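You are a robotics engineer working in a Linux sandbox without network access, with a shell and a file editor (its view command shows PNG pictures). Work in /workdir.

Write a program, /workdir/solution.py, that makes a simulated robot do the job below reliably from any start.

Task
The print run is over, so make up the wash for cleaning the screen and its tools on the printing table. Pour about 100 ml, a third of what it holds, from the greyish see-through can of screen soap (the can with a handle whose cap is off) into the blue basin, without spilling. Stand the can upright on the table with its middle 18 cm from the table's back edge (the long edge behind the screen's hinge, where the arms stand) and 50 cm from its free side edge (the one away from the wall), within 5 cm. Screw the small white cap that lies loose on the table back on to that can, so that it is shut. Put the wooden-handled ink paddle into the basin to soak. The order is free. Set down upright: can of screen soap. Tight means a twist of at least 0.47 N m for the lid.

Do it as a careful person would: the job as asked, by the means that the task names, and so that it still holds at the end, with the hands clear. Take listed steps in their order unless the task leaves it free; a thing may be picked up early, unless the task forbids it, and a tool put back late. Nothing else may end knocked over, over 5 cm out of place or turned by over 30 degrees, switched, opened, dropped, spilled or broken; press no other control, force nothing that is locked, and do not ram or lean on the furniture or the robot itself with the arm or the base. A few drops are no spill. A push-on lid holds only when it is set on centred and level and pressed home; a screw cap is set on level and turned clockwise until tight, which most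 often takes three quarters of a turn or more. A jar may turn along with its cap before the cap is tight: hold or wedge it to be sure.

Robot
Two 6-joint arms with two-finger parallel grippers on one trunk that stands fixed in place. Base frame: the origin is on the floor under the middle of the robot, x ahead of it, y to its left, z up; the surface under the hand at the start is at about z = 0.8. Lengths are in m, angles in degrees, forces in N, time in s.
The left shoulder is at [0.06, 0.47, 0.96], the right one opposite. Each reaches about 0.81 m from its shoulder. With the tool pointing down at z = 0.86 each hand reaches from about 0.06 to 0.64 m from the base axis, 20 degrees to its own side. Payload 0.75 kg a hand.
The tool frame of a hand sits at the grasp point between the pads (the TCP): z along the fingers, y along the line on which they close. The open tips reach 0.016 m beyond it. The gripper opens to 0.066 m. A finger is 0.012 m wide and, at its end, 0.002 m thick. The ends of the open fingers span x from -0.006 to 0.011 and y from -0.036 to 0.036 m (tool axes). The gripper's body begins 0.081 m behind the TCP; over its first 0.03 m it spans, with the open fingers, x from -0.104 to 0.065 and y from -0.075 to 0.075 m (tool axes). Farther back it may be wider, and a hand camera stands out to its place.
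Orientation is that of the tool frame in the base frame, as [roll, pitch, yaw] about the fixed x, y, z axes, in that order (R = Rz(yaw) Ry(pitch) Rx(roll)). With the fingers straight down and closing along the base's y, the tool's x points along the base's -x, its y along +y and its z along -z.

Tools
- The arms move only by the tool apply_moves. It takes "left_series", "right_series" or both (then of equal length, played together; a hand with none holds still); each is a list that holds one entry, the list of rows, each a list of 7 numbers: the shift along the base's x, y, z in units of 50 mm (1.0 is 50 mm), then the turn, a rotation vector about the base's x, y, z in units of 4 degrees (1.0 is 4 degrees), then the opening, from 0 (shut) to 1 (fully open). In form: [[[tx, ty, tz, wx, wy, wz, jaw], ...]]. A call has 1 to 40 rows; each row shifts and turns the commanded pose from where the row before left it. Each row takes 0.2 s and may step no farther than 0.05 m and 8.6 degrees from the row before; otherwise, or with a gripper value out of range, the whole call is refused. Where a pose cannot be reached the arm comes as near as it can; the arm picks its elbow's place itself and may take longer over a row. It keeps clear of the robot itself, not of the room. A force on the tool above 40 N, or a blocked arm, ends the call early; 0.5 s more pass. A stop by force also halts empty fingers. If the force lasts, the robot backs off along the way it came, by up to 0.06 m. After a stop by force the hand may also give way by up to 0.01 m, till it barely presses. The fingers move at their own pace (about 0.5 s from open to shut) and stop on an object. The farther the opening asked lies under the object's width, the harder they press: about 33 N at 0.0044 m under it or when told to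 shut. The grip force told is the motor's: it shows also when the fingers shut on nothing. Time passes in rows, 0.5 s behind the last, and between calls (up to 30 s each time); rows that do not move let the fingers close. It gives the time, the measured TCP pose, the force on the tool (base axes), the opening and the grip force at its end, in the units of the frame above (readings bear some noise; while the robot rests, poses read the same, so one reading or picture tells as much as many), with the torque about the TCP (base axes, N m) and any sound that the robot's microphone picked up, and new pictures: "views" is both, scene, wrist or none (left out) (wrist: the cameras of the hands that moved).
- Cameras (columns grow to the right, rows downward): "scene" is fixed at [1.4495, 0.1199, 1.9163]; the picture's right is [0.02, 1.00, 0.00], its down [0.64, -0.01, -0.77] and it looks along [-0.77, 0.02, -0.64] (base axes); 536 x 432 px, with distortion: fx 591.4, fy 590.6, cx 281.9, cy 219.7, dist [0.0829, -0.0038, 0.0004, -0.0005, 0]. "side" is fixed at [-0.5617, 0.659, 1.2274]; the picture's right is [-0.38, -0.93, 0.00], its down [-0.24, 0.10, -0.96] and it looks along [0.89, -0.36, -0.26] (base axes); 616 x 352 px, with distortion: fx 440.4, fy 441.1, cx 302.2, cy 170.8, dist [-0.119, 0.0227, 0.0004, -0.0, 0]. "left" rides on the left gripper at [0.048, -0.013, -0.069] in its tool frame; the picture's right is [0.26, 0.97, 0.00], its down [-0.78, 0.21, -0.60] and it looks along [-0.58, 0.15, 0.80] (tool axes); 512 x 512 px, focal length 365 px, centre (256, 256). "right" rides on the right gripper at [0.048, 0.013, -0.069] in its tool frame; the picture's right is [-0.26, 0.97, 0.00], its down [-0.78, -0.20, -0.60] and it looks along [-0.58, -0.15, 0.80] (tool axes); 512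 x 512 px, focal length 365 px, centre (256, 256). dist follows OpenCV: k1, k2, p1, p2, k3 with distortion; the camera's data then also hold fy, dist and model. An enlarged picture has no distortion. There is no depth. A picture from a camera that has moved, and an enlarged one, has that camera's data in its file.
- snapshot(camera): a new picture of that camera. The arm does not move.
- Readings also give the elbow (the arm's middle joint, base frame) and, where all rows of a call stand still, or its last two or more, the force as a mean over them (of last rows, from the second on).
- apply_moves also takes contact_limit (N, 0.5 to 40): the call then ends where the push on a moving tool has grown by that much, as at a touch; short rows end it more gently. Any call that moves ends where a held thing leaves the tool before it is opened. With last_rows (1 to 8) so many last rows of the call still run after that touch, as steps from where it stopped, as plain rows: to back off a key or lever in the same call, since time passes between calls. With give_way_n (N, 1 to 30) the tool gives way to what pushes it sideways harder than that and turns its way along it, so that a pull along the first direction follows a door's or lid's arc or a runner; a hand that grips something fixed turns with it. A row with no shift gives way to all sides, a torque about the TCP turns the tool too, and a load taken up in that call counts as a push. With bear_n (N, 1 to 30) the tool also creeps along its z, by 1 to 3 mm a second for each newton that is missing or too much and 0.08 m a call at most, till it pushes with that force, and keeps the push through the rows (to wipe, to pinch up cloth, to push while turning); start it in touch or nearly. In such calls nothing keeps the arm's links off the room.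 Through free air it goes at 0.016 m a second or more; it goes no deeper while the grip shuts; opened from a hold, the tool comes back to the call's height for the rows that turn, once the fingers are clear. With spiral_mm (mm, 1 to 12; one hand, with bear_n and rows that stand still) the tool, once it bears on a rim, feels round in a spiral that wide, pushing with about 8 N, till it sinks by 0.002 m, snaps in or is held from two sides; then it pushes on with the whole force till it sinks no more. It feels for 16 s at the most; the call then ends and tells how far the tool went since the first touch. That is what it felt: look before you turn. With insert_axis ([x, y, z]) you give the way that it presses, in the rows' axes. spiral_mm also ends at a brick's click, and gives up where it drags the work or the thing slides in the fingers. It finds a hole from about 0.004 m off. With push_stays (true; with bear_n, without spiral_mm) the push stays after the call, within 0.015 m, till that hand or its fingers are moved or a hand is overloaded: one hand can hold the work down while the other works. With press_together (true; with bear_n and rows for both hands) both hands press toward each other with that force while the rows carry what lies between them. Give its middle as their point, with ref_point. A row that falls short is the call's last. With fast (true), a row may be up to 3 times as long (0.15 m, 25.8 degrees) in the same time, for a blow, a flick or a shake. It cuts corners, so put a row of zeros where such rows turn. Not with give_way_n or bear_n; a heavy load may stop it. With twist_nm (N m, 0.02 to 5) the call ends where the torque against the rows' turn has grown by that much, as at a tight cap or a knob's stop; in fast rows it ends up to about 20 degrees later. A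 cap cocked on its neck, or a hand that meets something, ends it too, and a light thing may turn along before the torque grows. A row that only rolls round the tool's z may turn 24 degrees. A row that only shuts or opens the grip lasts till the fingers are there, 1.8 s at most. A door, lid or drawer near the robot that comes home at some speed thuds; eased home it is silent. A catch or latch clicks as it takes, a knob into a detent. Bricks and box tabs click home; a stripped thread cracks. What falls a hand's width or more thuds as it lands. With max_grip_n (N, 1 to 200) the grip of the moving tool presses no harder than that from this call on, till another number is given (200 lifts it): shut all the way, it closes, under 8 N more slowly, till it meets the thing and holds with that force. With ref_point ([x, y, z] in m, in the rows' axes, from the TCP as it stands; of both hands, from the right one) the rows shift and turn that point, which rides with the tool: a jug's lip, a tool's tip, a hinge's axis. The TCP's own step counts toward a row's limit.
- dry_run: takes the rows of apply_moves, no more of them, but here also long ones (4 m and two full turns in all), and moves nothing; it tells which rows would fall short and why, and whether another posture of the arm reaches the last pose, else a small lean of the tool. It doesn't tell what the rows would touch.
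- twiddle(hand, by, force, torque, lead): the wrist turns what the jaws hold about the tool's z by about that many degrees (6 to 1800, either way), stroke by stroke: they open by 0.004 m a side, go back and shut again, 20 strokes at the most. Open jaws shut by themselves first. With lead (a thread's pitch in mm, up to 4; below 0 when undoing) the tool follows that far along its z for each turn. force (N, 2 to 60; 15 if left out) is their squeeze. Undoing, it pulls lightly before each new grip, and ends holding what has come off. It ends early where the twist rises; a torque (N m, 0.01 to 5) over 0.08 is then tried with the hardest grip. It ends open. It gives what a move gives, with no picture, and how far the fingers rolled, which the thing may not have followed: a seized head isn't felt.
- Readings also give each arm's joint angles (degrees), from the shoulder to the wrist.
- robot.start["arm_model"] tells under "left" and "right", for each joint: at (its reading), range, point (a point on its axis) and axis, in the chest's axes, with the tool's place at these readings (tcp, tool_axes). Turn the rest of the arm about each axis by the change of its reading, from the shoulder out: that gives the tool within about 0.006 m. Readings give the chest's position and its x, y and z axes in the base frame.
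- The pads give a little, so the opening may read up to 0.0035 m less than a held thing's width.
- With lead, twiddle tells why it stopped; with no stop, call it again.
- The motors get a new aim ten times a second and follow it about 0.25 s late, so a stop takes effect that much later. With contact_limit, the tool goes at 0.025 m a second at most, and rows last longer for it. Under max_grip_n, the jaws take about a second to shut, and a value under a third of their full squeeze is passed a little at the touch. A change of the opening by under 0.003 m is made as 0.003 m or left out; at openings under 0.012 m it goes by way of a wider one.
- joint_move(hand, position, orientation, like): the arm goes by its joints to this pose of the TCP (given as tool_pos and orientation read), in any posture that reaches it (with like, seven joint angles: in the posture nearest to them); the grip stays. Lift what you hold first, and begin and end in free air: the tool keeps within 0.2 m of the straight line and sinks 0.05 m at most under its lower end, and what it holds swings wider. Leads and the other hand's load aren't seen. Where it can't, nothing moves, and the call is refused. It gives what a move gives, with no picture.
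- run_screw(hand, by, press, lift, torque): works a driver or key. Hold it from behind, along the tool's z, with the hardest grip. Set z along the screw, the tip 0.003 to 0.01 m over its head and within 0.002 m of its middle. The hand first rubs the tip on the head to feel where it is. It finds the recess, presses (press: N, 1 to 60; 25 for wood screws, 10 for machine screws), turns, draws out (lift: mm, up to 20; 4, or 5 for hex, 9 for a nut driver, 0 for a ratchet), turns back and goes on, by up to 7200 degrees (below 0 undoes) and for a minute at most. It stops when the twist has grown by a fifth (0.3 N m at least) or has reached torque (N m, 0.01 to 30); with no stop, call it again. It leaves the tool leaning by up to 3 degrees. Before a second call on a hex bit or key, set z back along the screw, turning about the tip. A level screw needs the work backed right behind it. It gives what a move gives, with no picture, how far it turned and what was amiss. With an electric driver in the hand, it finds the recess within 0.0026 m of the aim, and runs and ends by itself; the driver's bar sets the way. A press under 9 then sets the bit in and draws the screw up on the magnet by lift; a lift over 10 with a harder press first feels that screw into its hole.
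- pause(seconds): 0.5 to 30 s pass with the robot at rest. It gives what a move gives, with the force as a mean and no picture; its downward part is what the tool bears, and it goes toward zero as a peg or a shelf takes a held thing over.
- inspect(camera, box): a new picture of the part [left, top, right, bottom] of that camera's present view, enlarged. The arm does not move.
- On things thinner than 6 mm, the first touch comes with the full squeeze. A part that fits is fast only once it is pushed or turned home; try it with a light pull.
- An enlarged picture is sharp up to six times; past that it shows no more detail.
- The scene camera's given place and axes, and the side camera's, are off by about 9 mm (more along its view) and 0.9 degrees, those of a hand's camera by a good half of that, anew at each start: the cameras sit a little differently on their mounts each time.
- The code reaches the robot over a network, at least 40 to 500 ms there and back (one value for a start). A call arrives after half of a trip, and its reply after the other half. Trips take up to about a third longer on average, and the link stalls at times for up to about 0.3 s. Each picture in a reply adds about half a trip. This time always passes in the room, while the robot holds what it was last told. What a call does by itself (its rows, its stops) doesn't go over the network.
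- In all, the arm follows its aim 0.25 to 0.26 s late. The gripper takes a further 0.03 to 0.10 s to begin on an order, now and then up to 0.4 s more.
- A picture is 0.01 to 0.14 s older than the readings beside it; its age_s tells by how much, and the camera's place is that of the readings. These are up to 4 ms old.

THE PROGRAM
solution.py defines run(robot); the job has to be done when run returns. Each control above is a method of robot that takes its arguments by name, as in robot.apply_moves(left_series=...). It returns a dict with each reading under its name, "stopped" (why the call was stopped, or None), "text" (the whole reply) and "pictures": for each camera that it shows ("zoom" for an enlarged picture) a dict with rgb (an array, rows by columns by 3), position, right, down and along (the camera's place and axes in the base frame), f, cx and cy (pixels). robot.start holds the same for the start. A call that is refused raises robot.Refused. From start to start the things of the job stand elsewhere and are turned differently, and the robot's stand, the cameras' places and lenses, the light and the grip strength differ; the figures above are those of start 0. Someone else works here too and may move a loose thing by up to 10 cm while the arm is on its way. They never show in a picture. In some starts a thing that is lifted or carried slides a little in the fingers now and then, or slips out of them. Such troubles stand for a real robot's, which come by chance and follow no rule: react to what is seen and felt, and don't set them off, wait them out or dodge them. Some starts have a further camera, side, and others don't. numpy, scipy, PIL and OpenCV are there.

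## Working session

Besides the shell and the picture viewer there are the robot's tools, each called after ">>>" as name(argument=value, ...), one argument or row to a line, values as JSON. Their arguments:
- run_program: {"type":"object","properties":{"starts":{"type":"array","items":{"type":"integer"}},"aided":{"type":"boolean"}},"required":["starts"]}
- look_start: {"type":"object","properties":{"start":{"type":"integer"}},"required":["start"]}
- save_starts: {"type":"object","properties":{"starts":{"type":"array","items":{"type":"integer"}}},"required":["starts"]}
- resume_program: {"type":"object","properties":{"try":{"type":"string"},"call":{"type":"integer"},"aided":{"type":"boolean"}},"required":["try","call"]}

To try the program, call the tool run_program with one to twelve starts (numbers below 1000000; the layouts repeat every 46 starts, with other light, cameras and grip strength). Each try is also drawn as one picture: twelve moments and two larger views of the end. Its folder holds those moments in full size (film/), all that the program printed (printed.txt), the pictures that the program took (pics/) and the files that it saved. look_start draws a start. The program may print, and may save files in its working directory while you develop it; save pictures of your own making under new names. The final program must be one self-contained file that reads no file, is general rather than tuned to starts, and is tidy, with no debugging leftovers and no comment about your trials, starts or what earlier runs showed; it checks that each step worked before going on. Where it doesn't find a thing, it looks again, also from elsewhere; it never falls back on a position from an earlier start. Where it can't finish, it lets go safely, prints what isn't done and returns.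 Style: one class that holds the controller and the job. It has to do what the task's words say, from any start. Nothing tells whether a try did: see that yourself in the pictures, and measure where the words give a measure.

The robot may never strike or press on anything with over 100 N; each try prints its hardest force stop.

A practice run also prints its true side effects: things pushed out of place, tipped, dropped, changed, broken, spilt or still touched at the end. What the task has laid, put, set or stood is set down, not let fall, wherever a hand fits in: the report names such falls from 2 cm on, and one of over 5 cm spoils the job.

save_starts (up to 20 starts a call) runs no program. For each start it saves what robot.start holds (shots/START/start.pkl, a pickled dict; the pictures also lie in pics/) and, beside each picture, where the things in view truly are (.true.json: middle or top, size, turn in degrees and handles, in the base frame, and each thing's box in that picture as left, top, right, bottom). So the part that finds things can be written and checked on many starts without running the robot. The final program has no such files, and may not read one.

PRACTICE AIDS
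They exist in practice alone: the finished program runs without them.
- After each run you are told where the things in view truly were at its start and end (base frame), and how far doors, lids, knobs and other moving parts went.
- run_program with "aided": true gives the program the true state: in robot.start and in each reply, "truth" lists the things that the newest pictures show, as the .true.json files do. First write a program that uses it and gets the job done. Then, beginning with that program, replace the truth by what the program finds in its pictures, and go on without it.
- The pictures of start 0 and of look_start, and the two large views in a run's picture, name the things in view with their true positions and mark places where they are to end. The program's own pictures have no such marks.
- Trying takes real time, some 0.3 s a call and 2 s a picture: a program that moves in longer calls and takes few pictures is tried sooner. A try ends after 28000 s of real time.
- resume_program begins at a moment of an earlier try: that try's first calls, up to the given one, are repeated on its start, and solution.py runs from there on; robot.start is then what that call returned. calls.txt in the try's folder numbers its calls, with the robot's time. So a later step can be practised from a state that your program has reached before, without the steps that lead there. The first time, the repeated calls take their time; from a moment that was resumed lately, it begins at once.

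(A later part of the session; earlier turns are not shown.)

```bash
cd /workdir && ls && cat mk.sh && wc -l src/* && cat src/a_head.py src/a_const.py
```

```text
base.py
cur.py
dev.py
e1.py
e10.py
e11.py
e12.py
e13.py
e14.py
e15.py
e2.py
e3.py
e4.py
e5.py
e6.py
e7.py
e8.py
e9.py
ed.py
f1.py
f2.py
k1.py
last.sh
lev.py
lib.py
m1.py
mk.sh
mont.py
n.sh
nom.pkl
o1.py
off.py
p1.py
pics
q1.py
q10.py
q11.py
q12.py
q13.py
q14.py
q15.py
q16.py
q17.py
q18.py
q19.py
q2.py
q20.py
q21.py
q21all.sh
q22.py
q23.py
q24.py
q25.py
q26.py
q27.py
q28.py
q29.py
q3.py
q30.py
q4.py
q5.py
q6.py
q7.py
q8.py
q9.py
reg.py
rel.sh
runs
shots
solution.py
src
start0
tab.py
tops.pkl
tops_ref.pkl
v
#!/bin/bash
cd /workdir; cat src/a_head.py > solution.py; for f in src/a_const.py src/b_*.py; do cat $f >> solution.py; done
if [ -n "$1" ]; then cat dev.py $1 >> solution.py; else cat src/z_run.py >> solution.py; fi
python3 -c "import ast;ast.parse(open('solution.py').read())"; cp solution.py cur.py
  126 src/a_const.py
  237 src/a_head.py
  360 src/b_1motion.py
  146 src/b_2sight.py
  165 src/b_3can.py
  131 src/b_4pour.py
  157 src/b_5pick.py
  173 src/b_6cap.py
 1495 total
"""Make up the screen wash: pour the soap, cap the can, stand it in its place, soak the paddle.

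The arms' readings are off by millimetres and degrees, so the hand cameras are located on the
speckled table top, and all poses are planned in the frame of that map. Lengths in m, angles in degrees.
"""
from types import SimpleNamespace

import cv2
import numpy as np
from scipy.ndimage import map_coordinates
from scipy.optimize import least_squares
from scipy.spatial.transform import Rotation

TABLE_Z = 0.8
UP = np.array([0.0, 0.0, 1.0])
SIDE = {"left": 1, "right": -1}

# The arm: link lengths, the upper arm's built-in bend, and the joint ranges that are used.
# The wrist always stays bent the same way, clear of its singular straight posture.
UPPER_ARM, FOREARM, HAND, UPPER_BEND = 0.3059, 0.3, 0.2, 11.31
JOINT_LOW = np.array([-170, -100, 20, -170, 12, -170])
JOINT_HIGH = np.array([170, 66, 172, 170, 122, 170])
# The elbow angles down to which an arm moves with ease.
FREE_BEND, LOADED_BEND = 52, 72
OPENING = 0.066
TIP = 0.0168
# Points on the outside of the open hand, in tool axes: fingers, body, the bracket on its back, wrist.
FINGER_POINTS = np.array([[x, side * y, z] for side in (-1, 1) for x, y, z in
                          ((0.003, 0.036, TIP), (0.018, 0.052, -0.03), (-0.018, 0.045, -0.03))])
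BODY_POINTS = np.array([[x, y, z] for z in (-0.081, -0.135) for x, y in
                        ((0.065, -0.03), (0.065, 0.03), (0.03, -0.075), (0.03, 0.075), (-0.035, -0.075),
                         (-0.035, 0.075), (-0.104, -0.03), (-0.104, 0.03), (-0.06, 0), (0, 0))]
                       + [[x, y, z] for z in (-0.18, -0.24) for x, y in ((0.04, 0), (-0.04, 0), (0, 0.04), (0, -0.04))])
HAND_POINTS = np.vstack([FINGER_POINTS, BODY_POINTS])


class Trouble(Exception):
    """A step cannot be finished."""


def turn(vector):
    """Rotation matrices of rotation vectors in degrees."""
    vector = np.asarray(vector, float)
    return Rotation.from_rotvec(np.radians(vector.reshape(-1, 3))).as_matrix().reshape(*vector.shape, 3)


def turn_of(matrix):
    return np.degrees(Rotation.from_matrix(matrix).as_rotvec())


def spin(angle):
    """Rotation about the upright."""
    return turn(np.multiply.outer(angle, UP))


def nod(angle):
    return turn(np.multiply.outer(angle, [0, 1, 0]))


def heading(angle):
    angle = np.radians(angle)
    return np.stack([np.cos(angle), np.sin(angle), np.zeros_like(angle)], -1)


def bearing(vector):
    return np.degrees(np.arctan2(vector[..., 1], vector[..., 0]))


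def wrap(angle):
    return (angle + 180.0) % 360.0 - 180.0


def span(a, b):
    """Distance seen from above."""
    return np.hypot(a[..., 0] - b[..., 0], a[..., 1] - b[..., 1])


def at_height(point, height):
    return point * [1, 1, 0] + np.multiply.outer(TABLE_Z + height, UP)


def combinations(*choices):
    """Flat arrays that together run through all combinations of the choices."""
    return [axis.ravel() for axis in np.meshgrid(*choices, indexing="ij")]


def attitude(toward, lean=0.0, roll=0.0):
    """Tool axes for fingers that point down and lean toward a heading; unrolled, the camera is below them."""
    return spin(toward) @ nod(180 - lean) @ spin(roll)


def shoulder(hand):
    return np.array([0.06, 0.47 * SIDE[hand], 0.96])


def joints_for(hand, p, R):
    """The six joint angles for tool poses; where a pose is too far, the elbow is out of its range."""
    w = p - HAND * R[..., 2] - shoulder(hand)
    d = np.clip(np.linalg.norm(w, axis=-1), 0.02, UPPER_ARM + FOREARM - 1e-6)
    slope = np.arctan2(np.hypot(w[..., 0], w[..., 1]), w[..., 2])
    upper = np.degrees(slope - np.arccos((UPPER_ARM**2 + d * d - FOREARM**2) / (2 * UPPER_ARM * d)))
    fore = np.degrees(slope + np.arccos((FOREARM**2 + d * d - UPPER_ARM**2) / (2 * FOREARM * d)))
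    M = np.swapaxes(spin(bearing(w)) @ nod(fore), -1, -2) @ R
    wrist = np.degrees([np.arctan2(M[..., 1, 2], M[..., 0, 2]), np.arccos(np.clip(M[..., 2, 2], -1, 1)),
                        np.arctan2(M[..., 2, 1], -M[..., 2, 0])])
    return np.stack([bearing(w), upper - UPPER_BEND, fore - upper + UPPER_BEND, *wrist], -1)


def joint_margin(q):
    """How many degrees the joints stay inside their ranges."""
    return np.minimum(q - JOINT_LOW, JOINT_HIGH - q).min(-1)


def pose_for(hand, q):
    """Tool poses at joint angles."""
    base = spin(q[..., 0])
    fore = base @ nod(q[..., 1] + q[..., 2])
    R = fore @ spin(q[..., 3]) @ nod(q[..., 4]) @ spin(q[..., 5])
    elbow = shoulder(hand) + UPPER_ARM * (base @ nod(q[..., 1] + UPPER_BEND))[..., 2]
    return elbow + FOREARM * fore[..., 2] + HAND * R[..., 2], R


def between(a, b, step, step_turn, least=1):
    """Evenly spaced poses from after a up to b."""
    shift, swing = b[0] - a[0], turn_of(b[1] @ a[1].T)
    count = int(np.ceil(max(1, least, np.linalg.norm(shift) / step, np.linalg.norm(swing) / step_turn)))
    return [(a[0] + shift * k / count, turn(swing * k / count) @ a[1]) for k in range(1, count + 1)]


def in_pose(p, R, points):
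    """Points of a body, for each of its poses."""
    return p[..., None, :] + points @ np.swapaxes(R, -1, -2)


def camera(picture):
    u, _, v = np.linalg.svd(np.column_stack([picture["right"], picture["down"], picture["along"]]))
    return SimpleNamespace(p=np.array(picture["position"], float), R=u @ v, f=picture["f"],
                           c=np.array([picture["cx"], picture["cy"]]) - 0.5, rgb=picture["rgb"])


def placed(cam, p, R):
    return SimpleNamespace(**{**vars(cam), "p": p, "R": R})


def nudged(cam, x):
    return placed(cam, cam.p + x[:3], turn(x[3:]) @ cam.R)


def project(cam, points):
    local = (points - cam.p) @ cam.R
    return cam.c + cam.f * local[..., :2] / np.maximum(local[..., 2:], 1e-3)


def on_plane(cam, pixels, height=0.0):
    """Where the rays of pixels meet the level plane at a height over the table."""
    flat = (pixels - cam.c) / cam.f
    rays = np.concatenate([flat, np.ones_like(flat[..., :1])], -1) @ cam.R.T
    return cam.p + rays * (TABLE_Z + height - cam.p[2]) / np.minimum(rays[..., 2:], -1e-3)


def sample(image, pixels, outside=None):
    """Bilinear values of a one-channel image."""
    mode = {"mode": "nearest"} if outside is None else {"cval": outside}
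    return map_coordinates(image, [pixels[..., 1], pixels[..., 0]], order=1, output=np.float32, **mode)


def blur(image, sigma):
    return cv2.GaussianBlur(image, (0, 0), sigma)


def grid(x0, x1, y0, y1, step, height=0.0):
    """Points of a level raster: rows along x, columns along y."""
    x, y = np.meshgrid(np.arange(x0, x1, step), np.arange(y0, y1, step), indexing="ij")
    return np.dstack([x, y, np.full_like(x, TABLE_Z + height)])


def rectify(cam, image, points):
    """An image of the camera resampled at a raster of points, and where those are in view."""
    pixels = project(cam, points).astype(np.float32)
    seen = cv2.remap(cam.clear, pixels, None, cv2.INTER_NEAREST) > 0
    return cv2.remap(image, pixels, None, cv2.INTER_LINEAR), seen


def finger_corners(side, width):
    """Outline of a finger in tool axes: root and tip of its near edge, tip and root of its far edge."""
    y = side * width / 2
    near, far = np.array([0.0079, y + side * 0.0022, TIP]), np.array([-0.0019, y, TIP])
    return np.array([near + 0.06 * np.array([0.2153, side * 0.3959, -1]), near,
                     far, far + 0.075 * np.array([-0.3425, side * 0.091, -1])])


def table_features(cam, step=0.001):
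    """Pixels, descriptors and supposed places of the speckles that a picture shows on the table."""
    points = grid(0.22, 0.70, max(-0.6, cam.p[1] - 0.45), min(0.7, cam.p[1] + 0.45), step)
    height = cam.p[2] - TABLE_Z
    grey = cv2.cvtColor(cam.rgb, cv2.COLOR_RGB2GRAY).astype(np.float32)
    flat, seen = rectify(cam, blur(grey, max(0.3, 0.35 * step * cam.f / height)), points)
    seen &= np.linalg.norm(points - cam.p, axis=2) < min(0.65, 3.2 * height)
    mask = cv2.erode(seen.astype(np.uint8), np.ones((7, 7), np.uint8))
    weight = mask.astype(np.float32)
    mean = blur(flat * weight, 15) / (blur(weight, 15) + 1e-3)
    flat = np.where(seen, np.clip(100 * flat / (mean + 1), 0, 255), 100).astype(np.uint8)
    sift = cv2.SIFT_create(contrastThreshold=0.015)
    spots = {(round(k.pt[0], 1), round(k.pt[1], 1)): k for k in sift.detect(flat, mask)}
    for spot in spots.values():
        spot.angle = 0
    spots, words = sift.compute(flat, list(spots.values()))
    if not spots:
        return SimpleNamespace(pixels=np.zeros((0, 2)), words=np.zeros((0, 128), np.float32), places=np.zeros((0, 3)))
    places = points[0, 0] + step * np.array([[k.pt[1] - 0.25, k.pt[0] - 0.25, 0] for k in spots])
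    return SimpleNamespace(pixels=project(cam, places), words=words, places=places)


def match_features(a, b, reach=0.08):
    """Index pairs of features that are alike, near each other and agree with one plane."""
    none = np.zeros(0, int), np.zeros(0, int)
    if min(len(a.words), len(b.words)) < 15:
        return none
    pa, pb = a.places[:, :2].astype(np.float32), b.places[:, :2].astype(np.float32)
    pairs = []
    for start in range(0, len(pa), 400):
        rows = slice(start, start + 400)
        cost = (a.words[rows] ** 2).sum(1)[:, None] + (b.words**2).sum(1) - 2 * a.words[rows] @ b.words.T
        cost[np.hypot(pa[rows, :1] - pb[:, 0], pa[rows, 1:] - pb[:, 1]) > reach] = 1e9
        best, least = cost.argmin(1), cost.min(1)
        cost[np.hypot(pb[best, :1] - pb[:, 0], pb[best, 1:] - pb[:, 1]) < 0.004] = 1e9
        good = np.flatnonzero((least < 0.64 * cost.min(1)) & (least < 1e8))
        pairs.append(np.column_stack([good + start, best[good]]))
    i, j = np.vstack(pairs).T
    if len(i) < 15:
        return none
    plane, agree = cv2.findHomography(pa[i], pb[j], cv2.RANSAC, 0.0012)
    if plane is None or agree.sum() < 15:
        return none
    return i[agree.ravel() > 0], j[agree.ravel() > 0]




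def best_of(score, start, reach, step, rounds=3):
    """A grid search that closes in on the best parameters; gives them and their score."""
    best, reach, step = (np.array(values, float) for values in (start, reach, step))
    for _ in range(rounds):
        offsets = [size * np.arange(-count, count + 1) for size, count in zip(step, np.round(reach / step))]
        trials = best + np.column_stack(combinations(*offsets))
        scores = np.concatenate([score(part) for part in np.array_split(trials, len(trials) // 2000 + 1)])
        best, reach, step = trials[scores.argmax()], np.minimum(reach, step), step / 2
    return best, scores.max()


def by_turn(costs):
    """From costs by place and heading of a hand: costs by place, turn of the can, and heading before that turn."""
    return np.stack([np.roll(costs, -k, 1) for k in range(costs.shape[1])], 1)


def mosaic(cams, channel, points):
    """The mean of a channel of several pictures at a level raster, and where any of them shows it."""
    total, weight = np.zeros((2, *points.shape[:2]), np.float32)
    for cam in cams:
        values, seen = rectify(cam, getattr(cam, channel), points)
        share = seen * ((cam.p[2] - points[..., 2]) / np.linalg.norm(points - cam.p, axis=2)) ** 4
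        total += share * values
        weight += share
    return total / (weight + 1e-6), weight > 0.01


def match_flat(view, points, pattern, size, angles=(0,)):
    """Place, turn and likeness of the best fit of a flat pattern to the seen part of a level raster."""
    seen = view[1].astype(np.float32)
    image, step = view[0] * seen, points[1, 0, 0] - points[0, 0, 0]
    steps = step * np.arange(-round(size / step), round(size / step) + 1)
    local = np.dstack([*np.meshgrid(steps, steps, indexing="ij"), np.zeros((len(steps),) * 2)])
    best = None
    for angle in angles:
        along, across, _ = np.moveaxis(local @ spin(angle), 2, 0)
        values, used = pattern(along, across)
        share, a, aa, b, bb, ab = (
            cv2.filter2D(source, -1, (values**power * used / used.sum()).astype(np.float32), borderType=cv2.BORDER_CONSTANT)
            for source, power in ((seen, 0), (seen, 1), (seen, 2), (image, 0), (image**2, 0), (image, 1)))
        spreads = (np.maximum(aa * share - a**2, 0) + 1e-4) * (np.maximum(bb * share - b**2, 0) + 0.01 * share**2 + 1e-4)
        likeness = (ab * share - a * b) / np.sqrt(spreads) * np.interp(share, [0.15, 0.4, 1], [0, 0.9, 1])
        if best is None or likeness.max() > best[2]:
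            best = at_height(points.reshape(-1, 3)[likeness.argmax()], 0), angle, likeness.max()
    return best


def disc(radius, inner, outer):
    """A bright disc, of which a ring counts."""
    return lambda u, v: (1.0 * (np.hypot(u, v) < radius), (np.hypot(u, v) >= inner) & (np.hypot(u, v) < outer))


def paddle_pattern(along, across):
    """The paddle's brightness: a light handle and a lighter blade."""
    half = np.interp(along, [0.031, 0.052], [0.010, 0.018])
    inside = (np.abs(along) < PADDLE_HALF) & (np.abs(across) < half)
    return inside * np.where(along > 0.031, 1.0, 0.55), (np.abs(along) < PADDLE_HALF + 0.012) & (np.abs(across) < half + 0.012)


def olive(cam, green):
    """How like the can's colour each pixel is, from -1 to 1, given how green it has to be."""
    return np.clip(np.minimum((cam.green - green) / 0.035, cam.dull_yellow), -1, 1) * cam.clear


def contrast(cam, image, bright, dark, scale):
    """How much brighter a picture is at points than at their partners, from -1 to 1 (points on the last axis)."""
    a, b = project(cam, bright), project(cam, dark)
    seen = sample(cam.clear, a, 0) * sample(cam.clear, b, 0)
    return (seen * np.tanh((sample(image, a) - sample(image, b)) / scale)).mean(-1)


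def find_circle(cam, circle, guess, reach, depth, axes=np.eye(3)):
    """The middle of a circle, sought round a guess across its plane and along the line of sight; None if unseen.

    A circle is pairs of radii, each the radius of a bright ring and of a darker one, and the least contrast.
    """
    pairs, scale = circle
    spokes = heading(np.arange(0, 360, 7.5)) @ axes.T
    ways = np.array([axes[:, 0], axes[:, 1], (guess - cam.p) / np.linalg.norm(guess - cam.p)])

    def score(x):
        middles = (guess + x @ ways)[:, None]
        return np.mean([contrast(cam, cam.shade, middles + a * spokes, middles + b * spokes, scale) for a, b in pairs], 0)

    x, best = best_of(score, np.zeros(3), [reach, reach, depth], [0.001, 0.001, 0.004], 4)
    cam.score = best
    return guess + x @ ways if best > 0.35 else None


# The things of the job and the strip of table that is free for them.
BASIN_RADIUS, BASIN_FLOOR, BASIN_HEIGHT = 0.15, 0.11, 0.113
CAN_HEIGHT, CAN_RADIUS = 0.163, 0.055
CAP_RADIUS, CAP_HEIGHT = 0.019, 0.016
MOUTH_RIM = [(0.0157, 0.0146), (0.0157, 0.0168)], 0.05
CAP_TOP = [(0.018, 0.02)], 0.4
CAP_SEAT, THREAD_PITCH, ROLL_END = 0.169, 0.003, 160
SNUG_TWIST, TIGHT_TWIST, FIRM_TWIST = 0.3, 0.55, 0.8
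# Millilitres to pour, to the square metre of the pool's radius, and to the degree of tilt once the pool fills the floor.
DOSE, POOL_VOLUME, TILT_VOLUME = 100, 8200, 13.5
GOAL = np.array([0.18, 0.5, 0])
PADDLE_HALF, PADDLE_PINCH = 0.11, -0.02
WIDTH = {"neck": 0.03, "handle": 0.016, "cap": 0.036, "paddle": 0.019}
# Points just inside the can's outline; its handle lies on the x side.
CAN_POINTS = np.array([[*(reach * heading(angle))[:2], z] for z in (0.006, 0.045, 0.085, 0.117)
                       for angle, reach in zip(range(0, 360, 45), (0.039, 0.049) * 4)]
                      + [[*(0.013 * heading(angle))[:2], 0.16] for angle in range(0, 360, 90)])
HANDLE_POINTS = np.array([[x, 0, z] for x, z in ((0.04, 0.139), (0.048, 0.138), (0.056, 0.135), (0.062, 0.129),
                                                 (0.064, 0.12), (0.064, 0.11), (0.064, 0.1), (0.06, 0.09))])
BODY_OUTLINE = np.array([0.0354 * heading(corner) + 0.018 * heading(corner + angle) + z * UP for z in (0.004, 0.116)
                         for corner in range(45, 360, 90) for angle in (-45, -15, 15, 45)])
# Grips on the can's neck, all closing along a level line: lean, roll, height of the TCP. The last is the one to pour with.
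NECK_GRIPS = np.array([(0, 180, 0.161), (20, 0, 0.161), (20, 180, 0.161), (40, 180, 0.16), (60, 180, 0.157),
                       (75, 180, 0.154)])
# The fingertips' corners and the point between the pads that holds flat things, in tool axes.
TIP_CORNERS = np.array([[x, 0, TIP] for x in (-0.002, 0.008)])
PINCH = np.array([0.003, 0, 0.011])
TURNS = np.arange(0, 360, 15)
LIFT, SAG, APPROACH = 0.04, 0.035, 0.11
MOVE_PRICE, DETOUR_PRICE = 0.3, 3
PLATFORM_EDGE, FREE_DEPTH = 0.22, 0.29
# Places from which the left hand looks over the table (x, y, z, heading, lean); the right one mirrors them.
SURVEY = [(0.26, 0.36, 1.16, -10, -11), (0.28, 0.125, 1.115, -15, -7), (0.39, 0.16, 1.06, -30, -6),
          (0.45, 0.30, 1.08, -75, -5)]
```

```bash
cd /workdir && cat src/b_1motion.py
```

```text
class WashJob:
    def __init__(self, robot):
        self.robot = robot
        self.state = dict(robot.start)
        self.aim = {hand: self.reading(hand) for hand in SIDE}
        self.jaw = {hand: 1.0 for hand in SIDE}
        self.error = {hand: (np.zeros(3), np.eye(3)) for hand in SIDE}
        self.mount = {hand: None for hand in SIDE}
        self.table_colour, self.scores = {}, {}
        self.map = self.basin = self.can = self.cap = self.paddle = None
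        self.back_edge, self.side_edge = PLATFORM_EDGE, None
        self.held = self.pinched = None
        self.loaded_bend = LOADED_BEND
        self.stowed, self.taken = set(), {}
        self.can_height, self.poured, self.pool, self.flow_tilt = CAN_HEIGHT, 0, 0, None

    # ---- moving ----

    def call(self, name, **arguments):
        try:
            reply = getattr(self.robot, name)(**arguments)
        except self.robot.Refused as refusal:
            raise Trouble(f"the robot refused: {refusal}") from refusal
        self.state.update(reply)
        return reply

    def reading(self, hand):
        angles = self.state[hand + "_orientation"]
        return np.array(self.state[hand + "_tool_pos"]), Rotation.from_euler("xyz", angles, degrees=True).as_matrix()

    def width(self, hand):
        return self.state[hand + "_gripper_width"]

    def joints(self, hand):
        return np.delete(self.state[hand + "_joint angles"], 2) * [-SIDE[hand], 1, 1, -SIDE[hand], 1, -SIDE[hand]]

    def as_true(self, hand, pose):
        shift, swing = self.error[hand]
        return pose[0] + shift, swing @ pose[1]

    def as_read(self, hand, pose):
        shift, swing = self.error[hand]
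        return pose[0] - shift, swing.T @ pose[1]

    def where(self, hand):
        return self.as_true(hand, self.reading(hand))

    def room(self, points, can=True):
        """The least distance of points (on the last axis) from the table, its clutter, the basin and the can."""
        height = points[..., 2] - TABLE_Z
        free = height - np.where(points[..., 0] > self.back_edge + FREE_DEPTH, 0.07, 0.012)
        free = np.minimum(free, np.maximum(height - 0.06, points[..., 0] - PLATFORM_EDGE))
        posts = [(self.basin, BASIN_RADIUS, BASIN_HEIGHT)]
        if can and self.can is not None:
            posts += [(self.can.place, CAN_RADIUS, CAN_HEIGHT), (self.can.place + 0.055 * heading(self.can.yaw), 0.02, 0.145)]
        for place, radius, top in posts:
            if place is not None:
                free = np.minimum(free, np.maximum(height - top, span(points, place) - radius))
        return free.min(-1)

    def way_costs(self, hand, p, R, load):
        """A cost for ways of the hand (poses on the last axis): infinite if out of reach.

        A stretched elbow costs much, above all under load, because the arm then sags and misreads forces.
        """
        q = joints_for(hand, *self.as_read(hand, (p, R)))
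        margin, bend = joint_margin(q).min(-1), q[..., 2]
        lack = np.maximum(np.where(load, self.loaded_bend, FREE_BEND) - bend, 0).max(-1)
        possible = (np.abs(np.diff(q, axis=-2)).max((-1, -2)) < 60) & (margin > 7) & (bend > 40 * np.array(load)).all(-1)
        return np.where(possible, 3 / np.clip(margin, 7, 30) + lack**2 / 300, np.inf)

    def ease(self, hand, p, R, load=True):
        """The cost of ways, with a share for coming near the table or the basin."""
        room = self.room(in_pose(p, R, BODY_POINTS), can=False).min(-1)
        return self.way_costs(hand, p, R, load) + np.where(room > 0.025, 0.008 / np.clip(room, 0.02, 0.06), np.inf)

    def play(self, hand, aims, rest=0, **options):
        """Command one row for each aim (in the readings' frame). True if nothing ended it early."""
        rows, (p, R) = [], self.aim[hand]
        for p_next, R_next in aims:
            rows.append([*map(float, (p_next - p) / 0.05), *map(float, turn_of(R_next @ R.T) / 4), self.jaw[hand]])
            p, R = p_next, R_next
        rows += [[0.0] * 6 + [self.jaw[hand]]] * rest
        for start in range(0, len(rows), 40):
            reply = self.call("apply_moves", **{hand + "_series": [rows[start:start + 40]]}, **options)
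            if reply["stopped"] or "out of reach" in reply["text"]:
                self.aim[hand] = self.reading(hand)
                return False
        self.aim[hand] = p, R
        return True

    def follow(self, hand, poses, step=0.025, step_turn=6.0, **options):
        """Go straight from pose to pose, slowly where the arm's big joints have far to go."""
        aims = [self.aim[hand]]
        for pose in poses:
            goal = self.as_read(hand, pose)
            swing = np.abs(joints_for(hand, *goal) - joints_for(hand, *aims[-1]))[:3].max()
            aims += between(aims[-1], goal, step, step_turn, swing / 3)
        return self.play(hand, aims[1:], **options)

    def shift(self, hand, by, **options):
        p, R = self.as_true(hand, self.aim[hand])
        return self.follow(hand, [(p + by, R)], **options)

    def arched_way(self, hand, pose):
        """Aims that take a hand to a pose by turning its joints evenly, arching over things."""
        start, end = self.joints(hand), joints_for(hand, *self.as_read(hand, pose))
        if joint_margin(end) < -10:
            raise Trouble(f"the {hand} arm cannot reach a place")
        end = np.clip(end, JOINT_LOW, JOINT_HIGH)
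        shares = np.linspace(0, 1, int(np.abs(end - start).max()) + 12)[:, None]
        hump = np.minimum(1, 3.5 * np.sin(np.pi * shares))
        best = None
        for arch in (0, 4, 8, 12, 18, 25, 35):
            p, R = pose_for(hand, start + shares * (end - start) - arch * hump * [0, 1, 0, 0, 0, 0])
            room = self.room(in_pose(*self.as_true(hand, (p, R)), HAND_POINTS))
            spare = (room - np.minimum(0.04, min(room[0], room[-1]) - 0.003)).min()
            if best is None or spare > best[0]:
                best = spare, list(zip(p, R))
            if spare >= 0:
                break
        aims, way = [self.aim[hand]], best[1]
        for now, following in zip(way, way[1:] + [None]):
            if following is None or len(between(aims[-1], following, 0.04, 8.0)) > 1:
                aims += between(aims[-1], now, 0.04, 8.0)
        return aims[1:]

    def travel(self, hand, pose, rest=0):
        """Take an empty or lightly loaded hand to a pose; if it is stopped, it rises and tries again."""
        for _ in range(3):
            if self.play(hand, self.arched_way(hand, pose), rest=rest) or np.linalg.norm(self.where(hand)[0] - pose[0]) < 0.015:
                return
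            self.shift(hand, 0.04 * UP)
        raise Trouble(f"the {hand} arm was stopped on its way")

    def reach(self, hand, pose, within=0.0015, tries=5, step=0.015):
        """Go straight to a pose and take out what sag and friction leave between the hand and it."""
        for _ in range(tries):
            p, R = self.where(hand)
            miss, swing = pose[0] - p, turn_of(pose[1] @ R.T)
            if np.linalg.norm(miss) < within and np.linalg.norm(swing) < 600 * within:
                return True
            p, R = self.as_true(hand, self.aim[hand])
            gain = 1.0 if np.linalg.norm(miss) > 0.012 else 0.8
            if not self.follow(hand, [(p + gain * miss, turn(gain * swing) @ R)], step=step, rest=1):
                break
        return False

    def grip(self, hand, opening):
        """Open or shut the fingers; gives the width at which they end."""
        self.jaw[hand] = float(np.clip(opening / OPENING, 0, 1))
        self.play(hand, [], rest=4)
        return self.width(hand)

    def seize(self, hand, width):
        """Shut the fingers. True if they meet something of the width expected."""
        self.taken[hand] = self.where(hand)
        return abs(self.grip(hand, 0) - width) < 0.004

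    def holds(self, hand):
        return self.jaw[hand] == 0 and self.width(hand) > 0.008

    def let_go(self, hand, opening=OPENING):
        self.grip(hand, opening)
        p, R = self.where(hand)
        self.jaw[hand] = 1.0
        self.reach(hand, (np.maximum(p, self.hover(p, R)), R), tries=1)

    def put_back(self, hand):
        """Return what a hand holds to where it was taken, and let go."""
        (p, R), (home, home_R) = self.where(hand), self.taken[hand]
        if self.holds(hand) and np.linalg.norm(p - home) > 0.02:
            height = p[2] - TABLE_Z + 0.04
            self.follow(hand, [(at_height(p, height), R)])
            self.travel(hand, (at_height(home, height), home_R))
            self.reach(hand, (home + 0.02 * UP, home_R), tries=2)
            self.reach(hand, (home, home_R), tries=2)
        self.let_go(hand)

    def make_room_for(self, hand):
        other, = set(SIDE) - {hand}
        if not self.holds(other):
            self.park(other)

    def park(self, hand):
        place = np.array([0.27, 0.45 * SIDE[hand], 1.12])
        if np.linalg.norm(self.where(hand)[0] - place) > 0.04:
            self.travel(hand, (place, attitude(0)))

    # ---- locating the hand cameras ----

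    def picture(self, hand):
        """A picture of a hand camera, placed in the tool's axes, with its fingers masked."""
        cam = camera(self.call("snapshot", camera=hand)["pictures"][hand])
        p, R = self.reading(hand)
        cam = placed(cam, *(self.mount[hand] or (R.T @ (cam.p - p), R.T @ cam.R)))
        cam.hand, cam.reading, cam.width = hand, (p, R), self.width(hand)
        return self.masked(cam)

    @staticmethod
    def masked(cam):
        cam.clear = np.ones(cam.rgb.shape[:2], np.uint8)
        for side in (-1, 1):
            corners = finger_corners(side, cam.width)
            roots = corners[[0, 3]] + [0, side * 0.03, 0]
            outline = cv2.convexHull(project(cam, np.vstack([corners, roots])).astype(np.int32))
            cv2.fillConvexPoly(cam.clear, outline, 0)
        cam.clear = cv2.erode(cam.clear, np.ones((9, 9), np.uint8), borderValue=0)
        return cam

    def in_room(self, cam):
        p, R = self.as_true(cam.hand, cam.reading)
        return placed(cam, p + R @ cam.p, R @ cam.R)

    def learn_error(self, cam):
        """From a located picture: how far its hand truly is from where it was read."""
        mount_p, mount_R = self.mount[cam.hand]
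        R = cam.R @ mount_R.T
        self.error[cam.hand] = cam.p - R @ mount_p - cam.reading[0], R @ cam.reading[1].T

    def learn_mount(self, pictures):
        """Find how a camera sits on its hand from the outline of the open fingers."""
        cam = pictures[0]
        shade = blur(np.mean([np.log(c.rgb.mean(2) + 10) for c in pictures], 0).astype(np.float32), 0.8)
        points, onward = [], []
        for side in (-1, 1):
            root, near, far, far_root = finger_corners(side, OPENING)
            for a, b, first, last in ((root, near, 0.63, 0.97), (near, far, 0.3, 0.85), (far, far_root, 0.03, 0.53)):
                points += [a + t * (b - a) for t in np.linspace(first, last, 12)]
                onward += [side * (b - a) * 1e-3] * 12
        points, onward = np.array(points), np.array(onward)
        along = project(cam, points + onward) - project(cam, points)
        out = along[:, ::-1] * [-1, 1] / np.linalg.norm(along, axis=1)[:, None]
        shifts = np.mgrid[-16:17:2, -16:17:2, -16:17:2].reshape(3, -1).T * 1e-3
        pixels = project(cam, points - shifts[:, None])
        contrast = np.clip(sample(shade, pixels + 4 * out) - sample(shade, pixels - 4 * out), -0.5, 0.5)
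        x = np.r_[shifts[contrast.mean(1).argmax()], 0, 0, 0]
        for reach in (9, 5, 3):
            steps = np.arange(-reach, reach + 0.1, 0.25)
            probes = project(nudged(cam, x), points)[:, None] + out[:, None] * steps[:, None]
            rise = sample(shade, probes + 0.7 * out[:, None]) - sample(shade, probes - 0.7 * out[:, None])
            edge, sure = probes[np.arange(len(points)), rise.argmax(1)], rise.max(1) > 0.1
            spread = np.array([0.005] * 3 + [0.3] * 3)
            x = least_squares(lambda x: np.r_[2 * sure * ((project(nudged(cam, x), points) - edge) * out).sum(1), x / spread],
                              x, x_scale=spread, loss="soft_l1").x
        cam = nudged(cam, x)
        self.mount[cam.hand] = cam.p, cam.R

    def build_map(self, cams):
        """Fit the places of overlapping pictures to each other and keep their speckles as a map."""
        features = [table_features(cam) for cam in cams]
        links = []
        for a in range(len(cams)):
            for b in range(a):
                i, j = match_features(features[a], features[b])
                keep = slice(None, None, len(i) // 60 + 1)
                if len(i) >= 25:
                    links.append((a, b, features[a].pixels[i[keep]], features[b].pixels[j[keep]]))
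        spread = np.tile([0.005] * 3 + [4.0] * 3, len(cams))

        def misses(x):
            moved = [nudged(cam, part) for cam, part in zip(cams, x.reshape(-1, 6))]
            return [(project(moved[b], on_plane(moved[a], ua)) - ub).ravel() for a, b, ua, ub in links]

        x = np.zeros(len(spread))
        while links:
            x = least_squares(lambda x: np.concatenate(misses(x) + [x / spread]), x, x_scale=spread, max_nfev=20).x
            sizes = [np.sqrt(np.mean(miss**2)) for miss in misses(x)]
            if max(sizes) < 1.2:
                break
            del links[int(np.argmax(sizes))]
        linked = sorted({k for link in links for k in link[:2]})
        if {cams[k].hand for k in linked} != set(SIDE):
            raise Trouble("the hand cameras do not make out the table top")
        cams = [nudged(cam, part) for cam, part in zip(cams, x.reshape(-1, 6))]
        self.map = SimpleNamespace(words=np.vstack([features[k].words for k in linked]),
                                   places=np.vstack([on_plane(cams[k], features[k].pixels) for k in linked]))
        for k in linked:
            self.learn_error(cams[k])
        return [cams[k] for k in linked]

    def look(self, hand):
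        """A picture located on the map; where the table shows, it renews the hand's error."""
        cam = self.tinted(self.in_room(self.picture(hand)))
        found = table_features(cam)
        i, j = match_features(found, self.map)
        cam.located = False
        if len(i) >= 20:
            spread = np.array([0.008] * 3 + [2.5] * 3)
            x = np.zeros(6)
            for loss in ("linear", "soft_l1"):
                fit = least_squares(lambda x: np.r_[(project(nudged(cam, x), self.map.places[j]) - found.pixels[i]).ravel(),
                                                    x / spread], x, x_scale=spread, loss=loss)
                x = fit.x
            if np.median(np.abs(fit.fun)) < 1.0 and np.abs(x / spread).max() < 6:
                cam = nudged(cam, x)
                cam.located, cam.matches = True, len(i)
                self.learn_error(cam)
        return cam

    def view(self, hand, target, eyes, costs):
        """Look at a target from the cheapest of the camera places that the hand can take; None if there is none."""
        mount_p, mount_R = self.mount[hand]
        pixel_ray = mount_R @ [0, -0.28, 0.96]
        across = np.cross(pixel_ray, [0, 1, 0]) / np.linalg.norm(np.cross(pixel_ray, [0, 1, 0]))
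        k, roll = combinations(np.arange(len(eyes)), np.arange(0, 360, 15))
        sight = target - eyes[k]
        slope = np.degrees(np.arctan2(np.hypot(sight[:, 0], sight[:, 1]), sight[:, 2]))
        R = spin(bearing(sight)) @ nod(slope) @ spin(roll) @ np.array([across, np.cross(pixel_ray, across), pixel_ray])
        p = eyes[k] - R @ mount_p
        q = joints_for(hand, *self.as_read(hand, (p, R)))
        cost = costs[k] + np.abs(q - self.joints(hand)).max(1) / 400
        cost[(joint_margin(q) < 4) | (self.room(in_pose(p, R, HAND_POINTS)) < 0.03)] = np.inf
        if not np.isfinite(cost.min()):
            return None
        self.travel(hand, (p[cost.argmin()], R[cost.argmin()]), rest=3)
        return self.look(hand)

    def view_from(self, hand, target, side, slope, distance, leeway=(60, 25, 0.12)):
        """Look at a target from about a bearing, a slope over the level and a distance."""
        steps = combinations(np.linspace(-1, 1, 9), np.linspace(-1, 1, 5), np.linspace(0, 1, 3))
        sides, slopes, distances = (mean + step * most for mean, step, most in zip((side, slope, distance), steps, leeway))
        eyes = target + distances[:, None] * (spin(sides) @ nod(90 - slopes))[..., 2]
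        return self.view(hand, target, eyes, np.square(steps).sum(0))

    def close_up(self, cam, target, half):
        """An enlarged picture of what a hand camera, still in place, shows round a target."""
        size = cam.rgb.shape[0]
        reach = min(max(half * cam.f / np.linalg.norm(target - cam.p), 43), size / 2)
        middle = np.clip(project(cam, target), reach, size - reach)
        box = [int(v) for v in (*(middle - reach), *(middle + reach))]
        zoom = camera(self.call("inspect", camera=cam.hand, box=box)["pictures"]["zoom"])
        zoom.hand, zoom.width = cam.hand, cam.width
        pixels = np.dstack(np.meshgrid(np.arange(zoom.rgb.shape[1]), np.arange(zoom.rgb.shape[0])))
        zoom.clear = (sample(cam.clear, cam.c + (pixels - zoom.c) * cam.f / zoom.f) > 0.5).astype(np.uint8)
        return self.tinted(placed(zoom, cam.p, cam.R))

    def sweep(self, hand, take):
        """Pictures of the whole table by one hand."""
        cams, side = [], SIDE[hand]
        for other in SIDE:
            self.park(other)
        for x, y, z, toward, lean in SURVEY:
            self.travel(hand, self.as_true(hand, (np.array([x, side * y, z]), attitude(side * toward, lean))), rest=2)
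            cams.append(take(hand))
        return cams

    def survey(self):
        """Look over the table with both hands; calibrate their cameras and map the table."""
        cams = []
        for hand in SIDE:
            taken = self.sweep(hand, self.picture)
            self.learn_mount(taken)
            cams += [self.in_room(self.masked(placed(cam, *self.mount[hand]))) for cam in taken]
        cams = self.build_map(cams)
        self.learn_colour(cams)
        cams = [self.tinted(cam) for cam in cams]
        self.find_edges(cams)
        self.take_stock(cams)
        return cams
```

```bash
cd /workdir && cat src/b_2sight.py
```

```text
    # ---- finding the things ----

    def learn_colour(self, cams):
        """Take the table's colour in each camera as the measure for all other colours."""
        points = grid(0.34, 0.56, -0.3, 0.15, 0.004)
        for hand in SIDE:
            flats = [rectify(cam, cam.rgb, points) for cam in cams if cam.hand == hand]
            self.table_colour[hand] = np.median(np.vstack([flat[seen] for flat, seen in flats]), 0)

    def tinted(self, cam):
        """Add to a picture how bright, wood-brown, olive and blue each pixel is."""
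        light = np.log((blur(cam.rgb.astype(np.float32), 0.6) + 8) / (self.table_colour[cam.hand] + 8)).astype(np.float32)
        red, green, blue = np.moveaxis(blur(light, 1.0), 2, 0)
        cam.shade = light.mean(2)
        cam.bright = np.clip(light[..., :2].mean(2), -0.15, 0.8)
        cam.green = green - red
        cam.wood = np.clip((0.06 - cam.green) / 0.04, -1, 1)
        cam.dull_yellow = np.minimum((green - blue + 0.09) / 0.04, (0.4 - green) / 0.1)
        cam.olive = olive(cam, 0.037)
        cam.blue = np.clip((blue - green - 0.2) / 0.1, -1, 1)
        return cam

    def find_edges(self, cams):
        """The table's back edge and its free side edge: where the brown wood begins."""
        def rise(profile, places):
            steps = np.convolve(profile, [1] * 20 + [-1] * 20, "valid") / 40
            if steps.max() < 0.4:
                raise Trouble("an edge of the table is not to be seen")
            return places[steps.argmax() + 20]

        points = grid(0.12, 0.5, -0.3, 0.2, 0.002)
        self.back_edge = rise(mosaic(cams, "wood", points)[0].mean(1), points[:, 0, 0])
        points = grid(self.back_edge + 0.02, self.back_edge + 0.2, -0.75, -0.15, 0.002)
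        self.side_edge = rise(mosaic(cams, "wood", points)[0].mean(0), points[0, :, 1])

    def table_raster(self, step, height):
        return grid(self.back_edge - 0.04, self.back_edge + 0.4, self.side_edge + 0.02, self.side_edge + 1.15, step, height)

    def find_basin(self, cams):
        points = self.table_raster(0.003, BASIN_HEIGHT)
        place, _, likeness = match_flat(mosaic(cams, "blue", points), points, disc(BASIN_RADIUS, 0.125, 0.175), 0.18)
        self.scores["basin"] = likeness
        return place if likeness > 0.5 else None

    def find_paddle(self, cams, near=None):
        """The paddle's middle and the heading of its blade."""
        if near is None:
            points = self.table_raster(0.003, 0.012)
            place, yaw, _ = match_flat(mosaic(cams, "bright", points), points, paddle_pattern, 0.125, range(0, 360, 4))
            near = SimpleNamespace(place=place, yaw=yaw)
        x, y, _ = near.place
        points = grid(x - 0.15, x + 0.15, y - 0.15, y + 0.15, 0.0012, 0.012)
        place, yaw, likeness = match_flat(mosaic(cams, "bright", points), points, paddle_pattern, 0.125,
                                          near.yaw + np.arange(-5, 6))
        self.scores["paddle"] = likeness
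        return SimpleNamespace(place=place, yaw=yaw) if likeness > 0.6 else None

    def find_cap(self, cams, near=None):
        if near is None:
            points = self.table_raster(0.0015, CAP_HEIGHT)
        else:
            x, y, _ = near.place
            points = grid(x - 0.05, x + 0.05, y - 0.05, y + 0.05, 0.0004, CAP_HEIGHT)
        place, _, likeness = match_flat(mosaic(cams, "bright", points), points, disc(CAP_RADIUS, 0, 0.027), 0.028)
        self.scores["cap"] = likeness
        return SimpleNamespace(place=place, yaw=0) if likeness > 0.7 else None

    def find_can(self, cams):
        """The place of the can's axis and the heading of its handle, from its outline in several pictures."""
        def cover(x, model):
            points = in_pose(at_height(x, 0), spin(x[:, 2]), model)
            return sum(sample(cam.olive, project(cam, points), 0) for cam in cams).mean(-1)

        middle = [self.back_edge + 0.2, self.side_edge + 0.5, 0]
        x, _ = best_of(lambda x: cover(x, CAN_POINTS * [0.8, 0.8, 1]), middle, [0.2, 0.45, 0], [0.01, 0.01, 1], 1)
        x, score = best_of(lambda x: cover(x, CAN_POINTS) + 0.6 * cover(x, HANDLE_POINTS), x, [0.015, 0.015, 180],
                           [0.003, 0.003, 7.5])
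        self.scores["can"] = score
        return SimpleNamespace(place=at_height(x, 0), yaw=x[2]) if score > 1.5 else None

    def outline_fit(self, cam, yaws):
        """For turns of the can in its place: how many square centimetres of its outline a picture fills."""
        masks = np.zeros((len(yaws), *cam.green[::2, ::2].shape), np.uint8)
        centimetre = 0.005 * cam.f / np.linalg.norm(at_height(self.can.place, 0.12) - cam.p)
        for mask, R in zip(masks, spin(yaws)):
            body, handle = ((4 * project(cam, in_pose(self.can.place, R, part))).astype(np.int32)
                            for part in (BODY_OUTLINE, HANDLE_POINTS))
            cv2.fillConvexPoly(mask, cv2.convexHull(body), 1, shift=3)
            cv2.polylines(mask, [handle], False, 1, round(1.4 * centimetre + 0.5), shift=3)
        core = cam.green[::2, ::2][masks.all(0) & (cam.clear[::2, ::2] > 0)]
        if len(core) < 20:
            return np.zeros(len(yaws))
        return (masks * olive(cam, np.median(core) - 0.07)[::2, ::2]).sum((1, 2)) / centimetre**2

    def find_top(self, cam, reach):
        """The middle of the can's mouth, or of its cap, near where it is thought to be; renews the can's stand."""
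        guess = at_height(self.can.place, self.can_height)
        top = find_circle(cam, CAP_TOP if "cap" in self.stowed else MOUTH_RIM, guess, reach, 0.002 if cam.located else 0.02)
        if top is not None and cam.located:
            self.can.place = at_height(top, 0)
            yaws = self.can.yaw + np.arange(-24, 25, 2)
            fit = self.outline_fit(cam, yaws)
            self.scores["yaw"] = fit.max() - max(fit[0], fit[-1])
            if (cam.p - top)[2] > 0.7 * span(cam.p, top) and fit.max() > max(fit[0], fit[-1]) + 1:
                self.can.yaw = yaws[fit.argmax()]
        return top

    def study_can(self):
        """Look down on the can, from several sides if need be, to be sure of its place and its handle's side."""
        hand = min(SIDE, key=lambda hand: span(shoulder(hand), self.can.place))
        self.make_room_for(hand)
        yaws, fits = np.arange(0, 360, 3), []
        for slope, aside in ((80, 0), (68, 70), (68, -70)):
            side = bearing(shoulder(hand) - self.can.place) + aside
            cam = self.view_from(hand, at_height(self.can.place, self.can_height), side, slope, 0.19, (70, 16, 0.08))
            if cam and cam.located and self.find_top(cam, 0.028) is not None:
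                fits.append(self.outline_fit(cam, yaws))
                fit = sum(fits)
                self.can.yaw = yaws[fit.argmax()]
                self.note("study", self.can, fit.max() - fit[np.abs(wrap(yaws - self.can.yaw)) > 45].max())
                if fit.max() > fit[np.abs(wrap(yaws - self.can.yaw)) > 45].max() + 1.5:
                    break
        if not fits:
            self.can = None

    def take_stock(self, cams):
        """Find the things that are still loose on the table in a set of located pictures."""
        for name in ("basin", "can", "paddle", "cap"):
            if name not in self.stowed:
                setattr(self, name, getattr(self, "find_" + name)(cams))
        if self.can is not None:
            self.study_can()

    def look_round(self):
        """Look over the whole table anew."""
        self.take_stock([cam for hand in SIDE for cam in self.sweep(hand, self.look) if cam.located])

    def need(self, *names):
        """Make sure that things are known, looking again where they are not."""
        for _ in range(2):
            if any(getattr(self, name) is None for name in names):
                self.look_round()
        for name in names:
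            if getattr(self, name) is None:
                raise Trouble(f"the {name} is not to be found")
```

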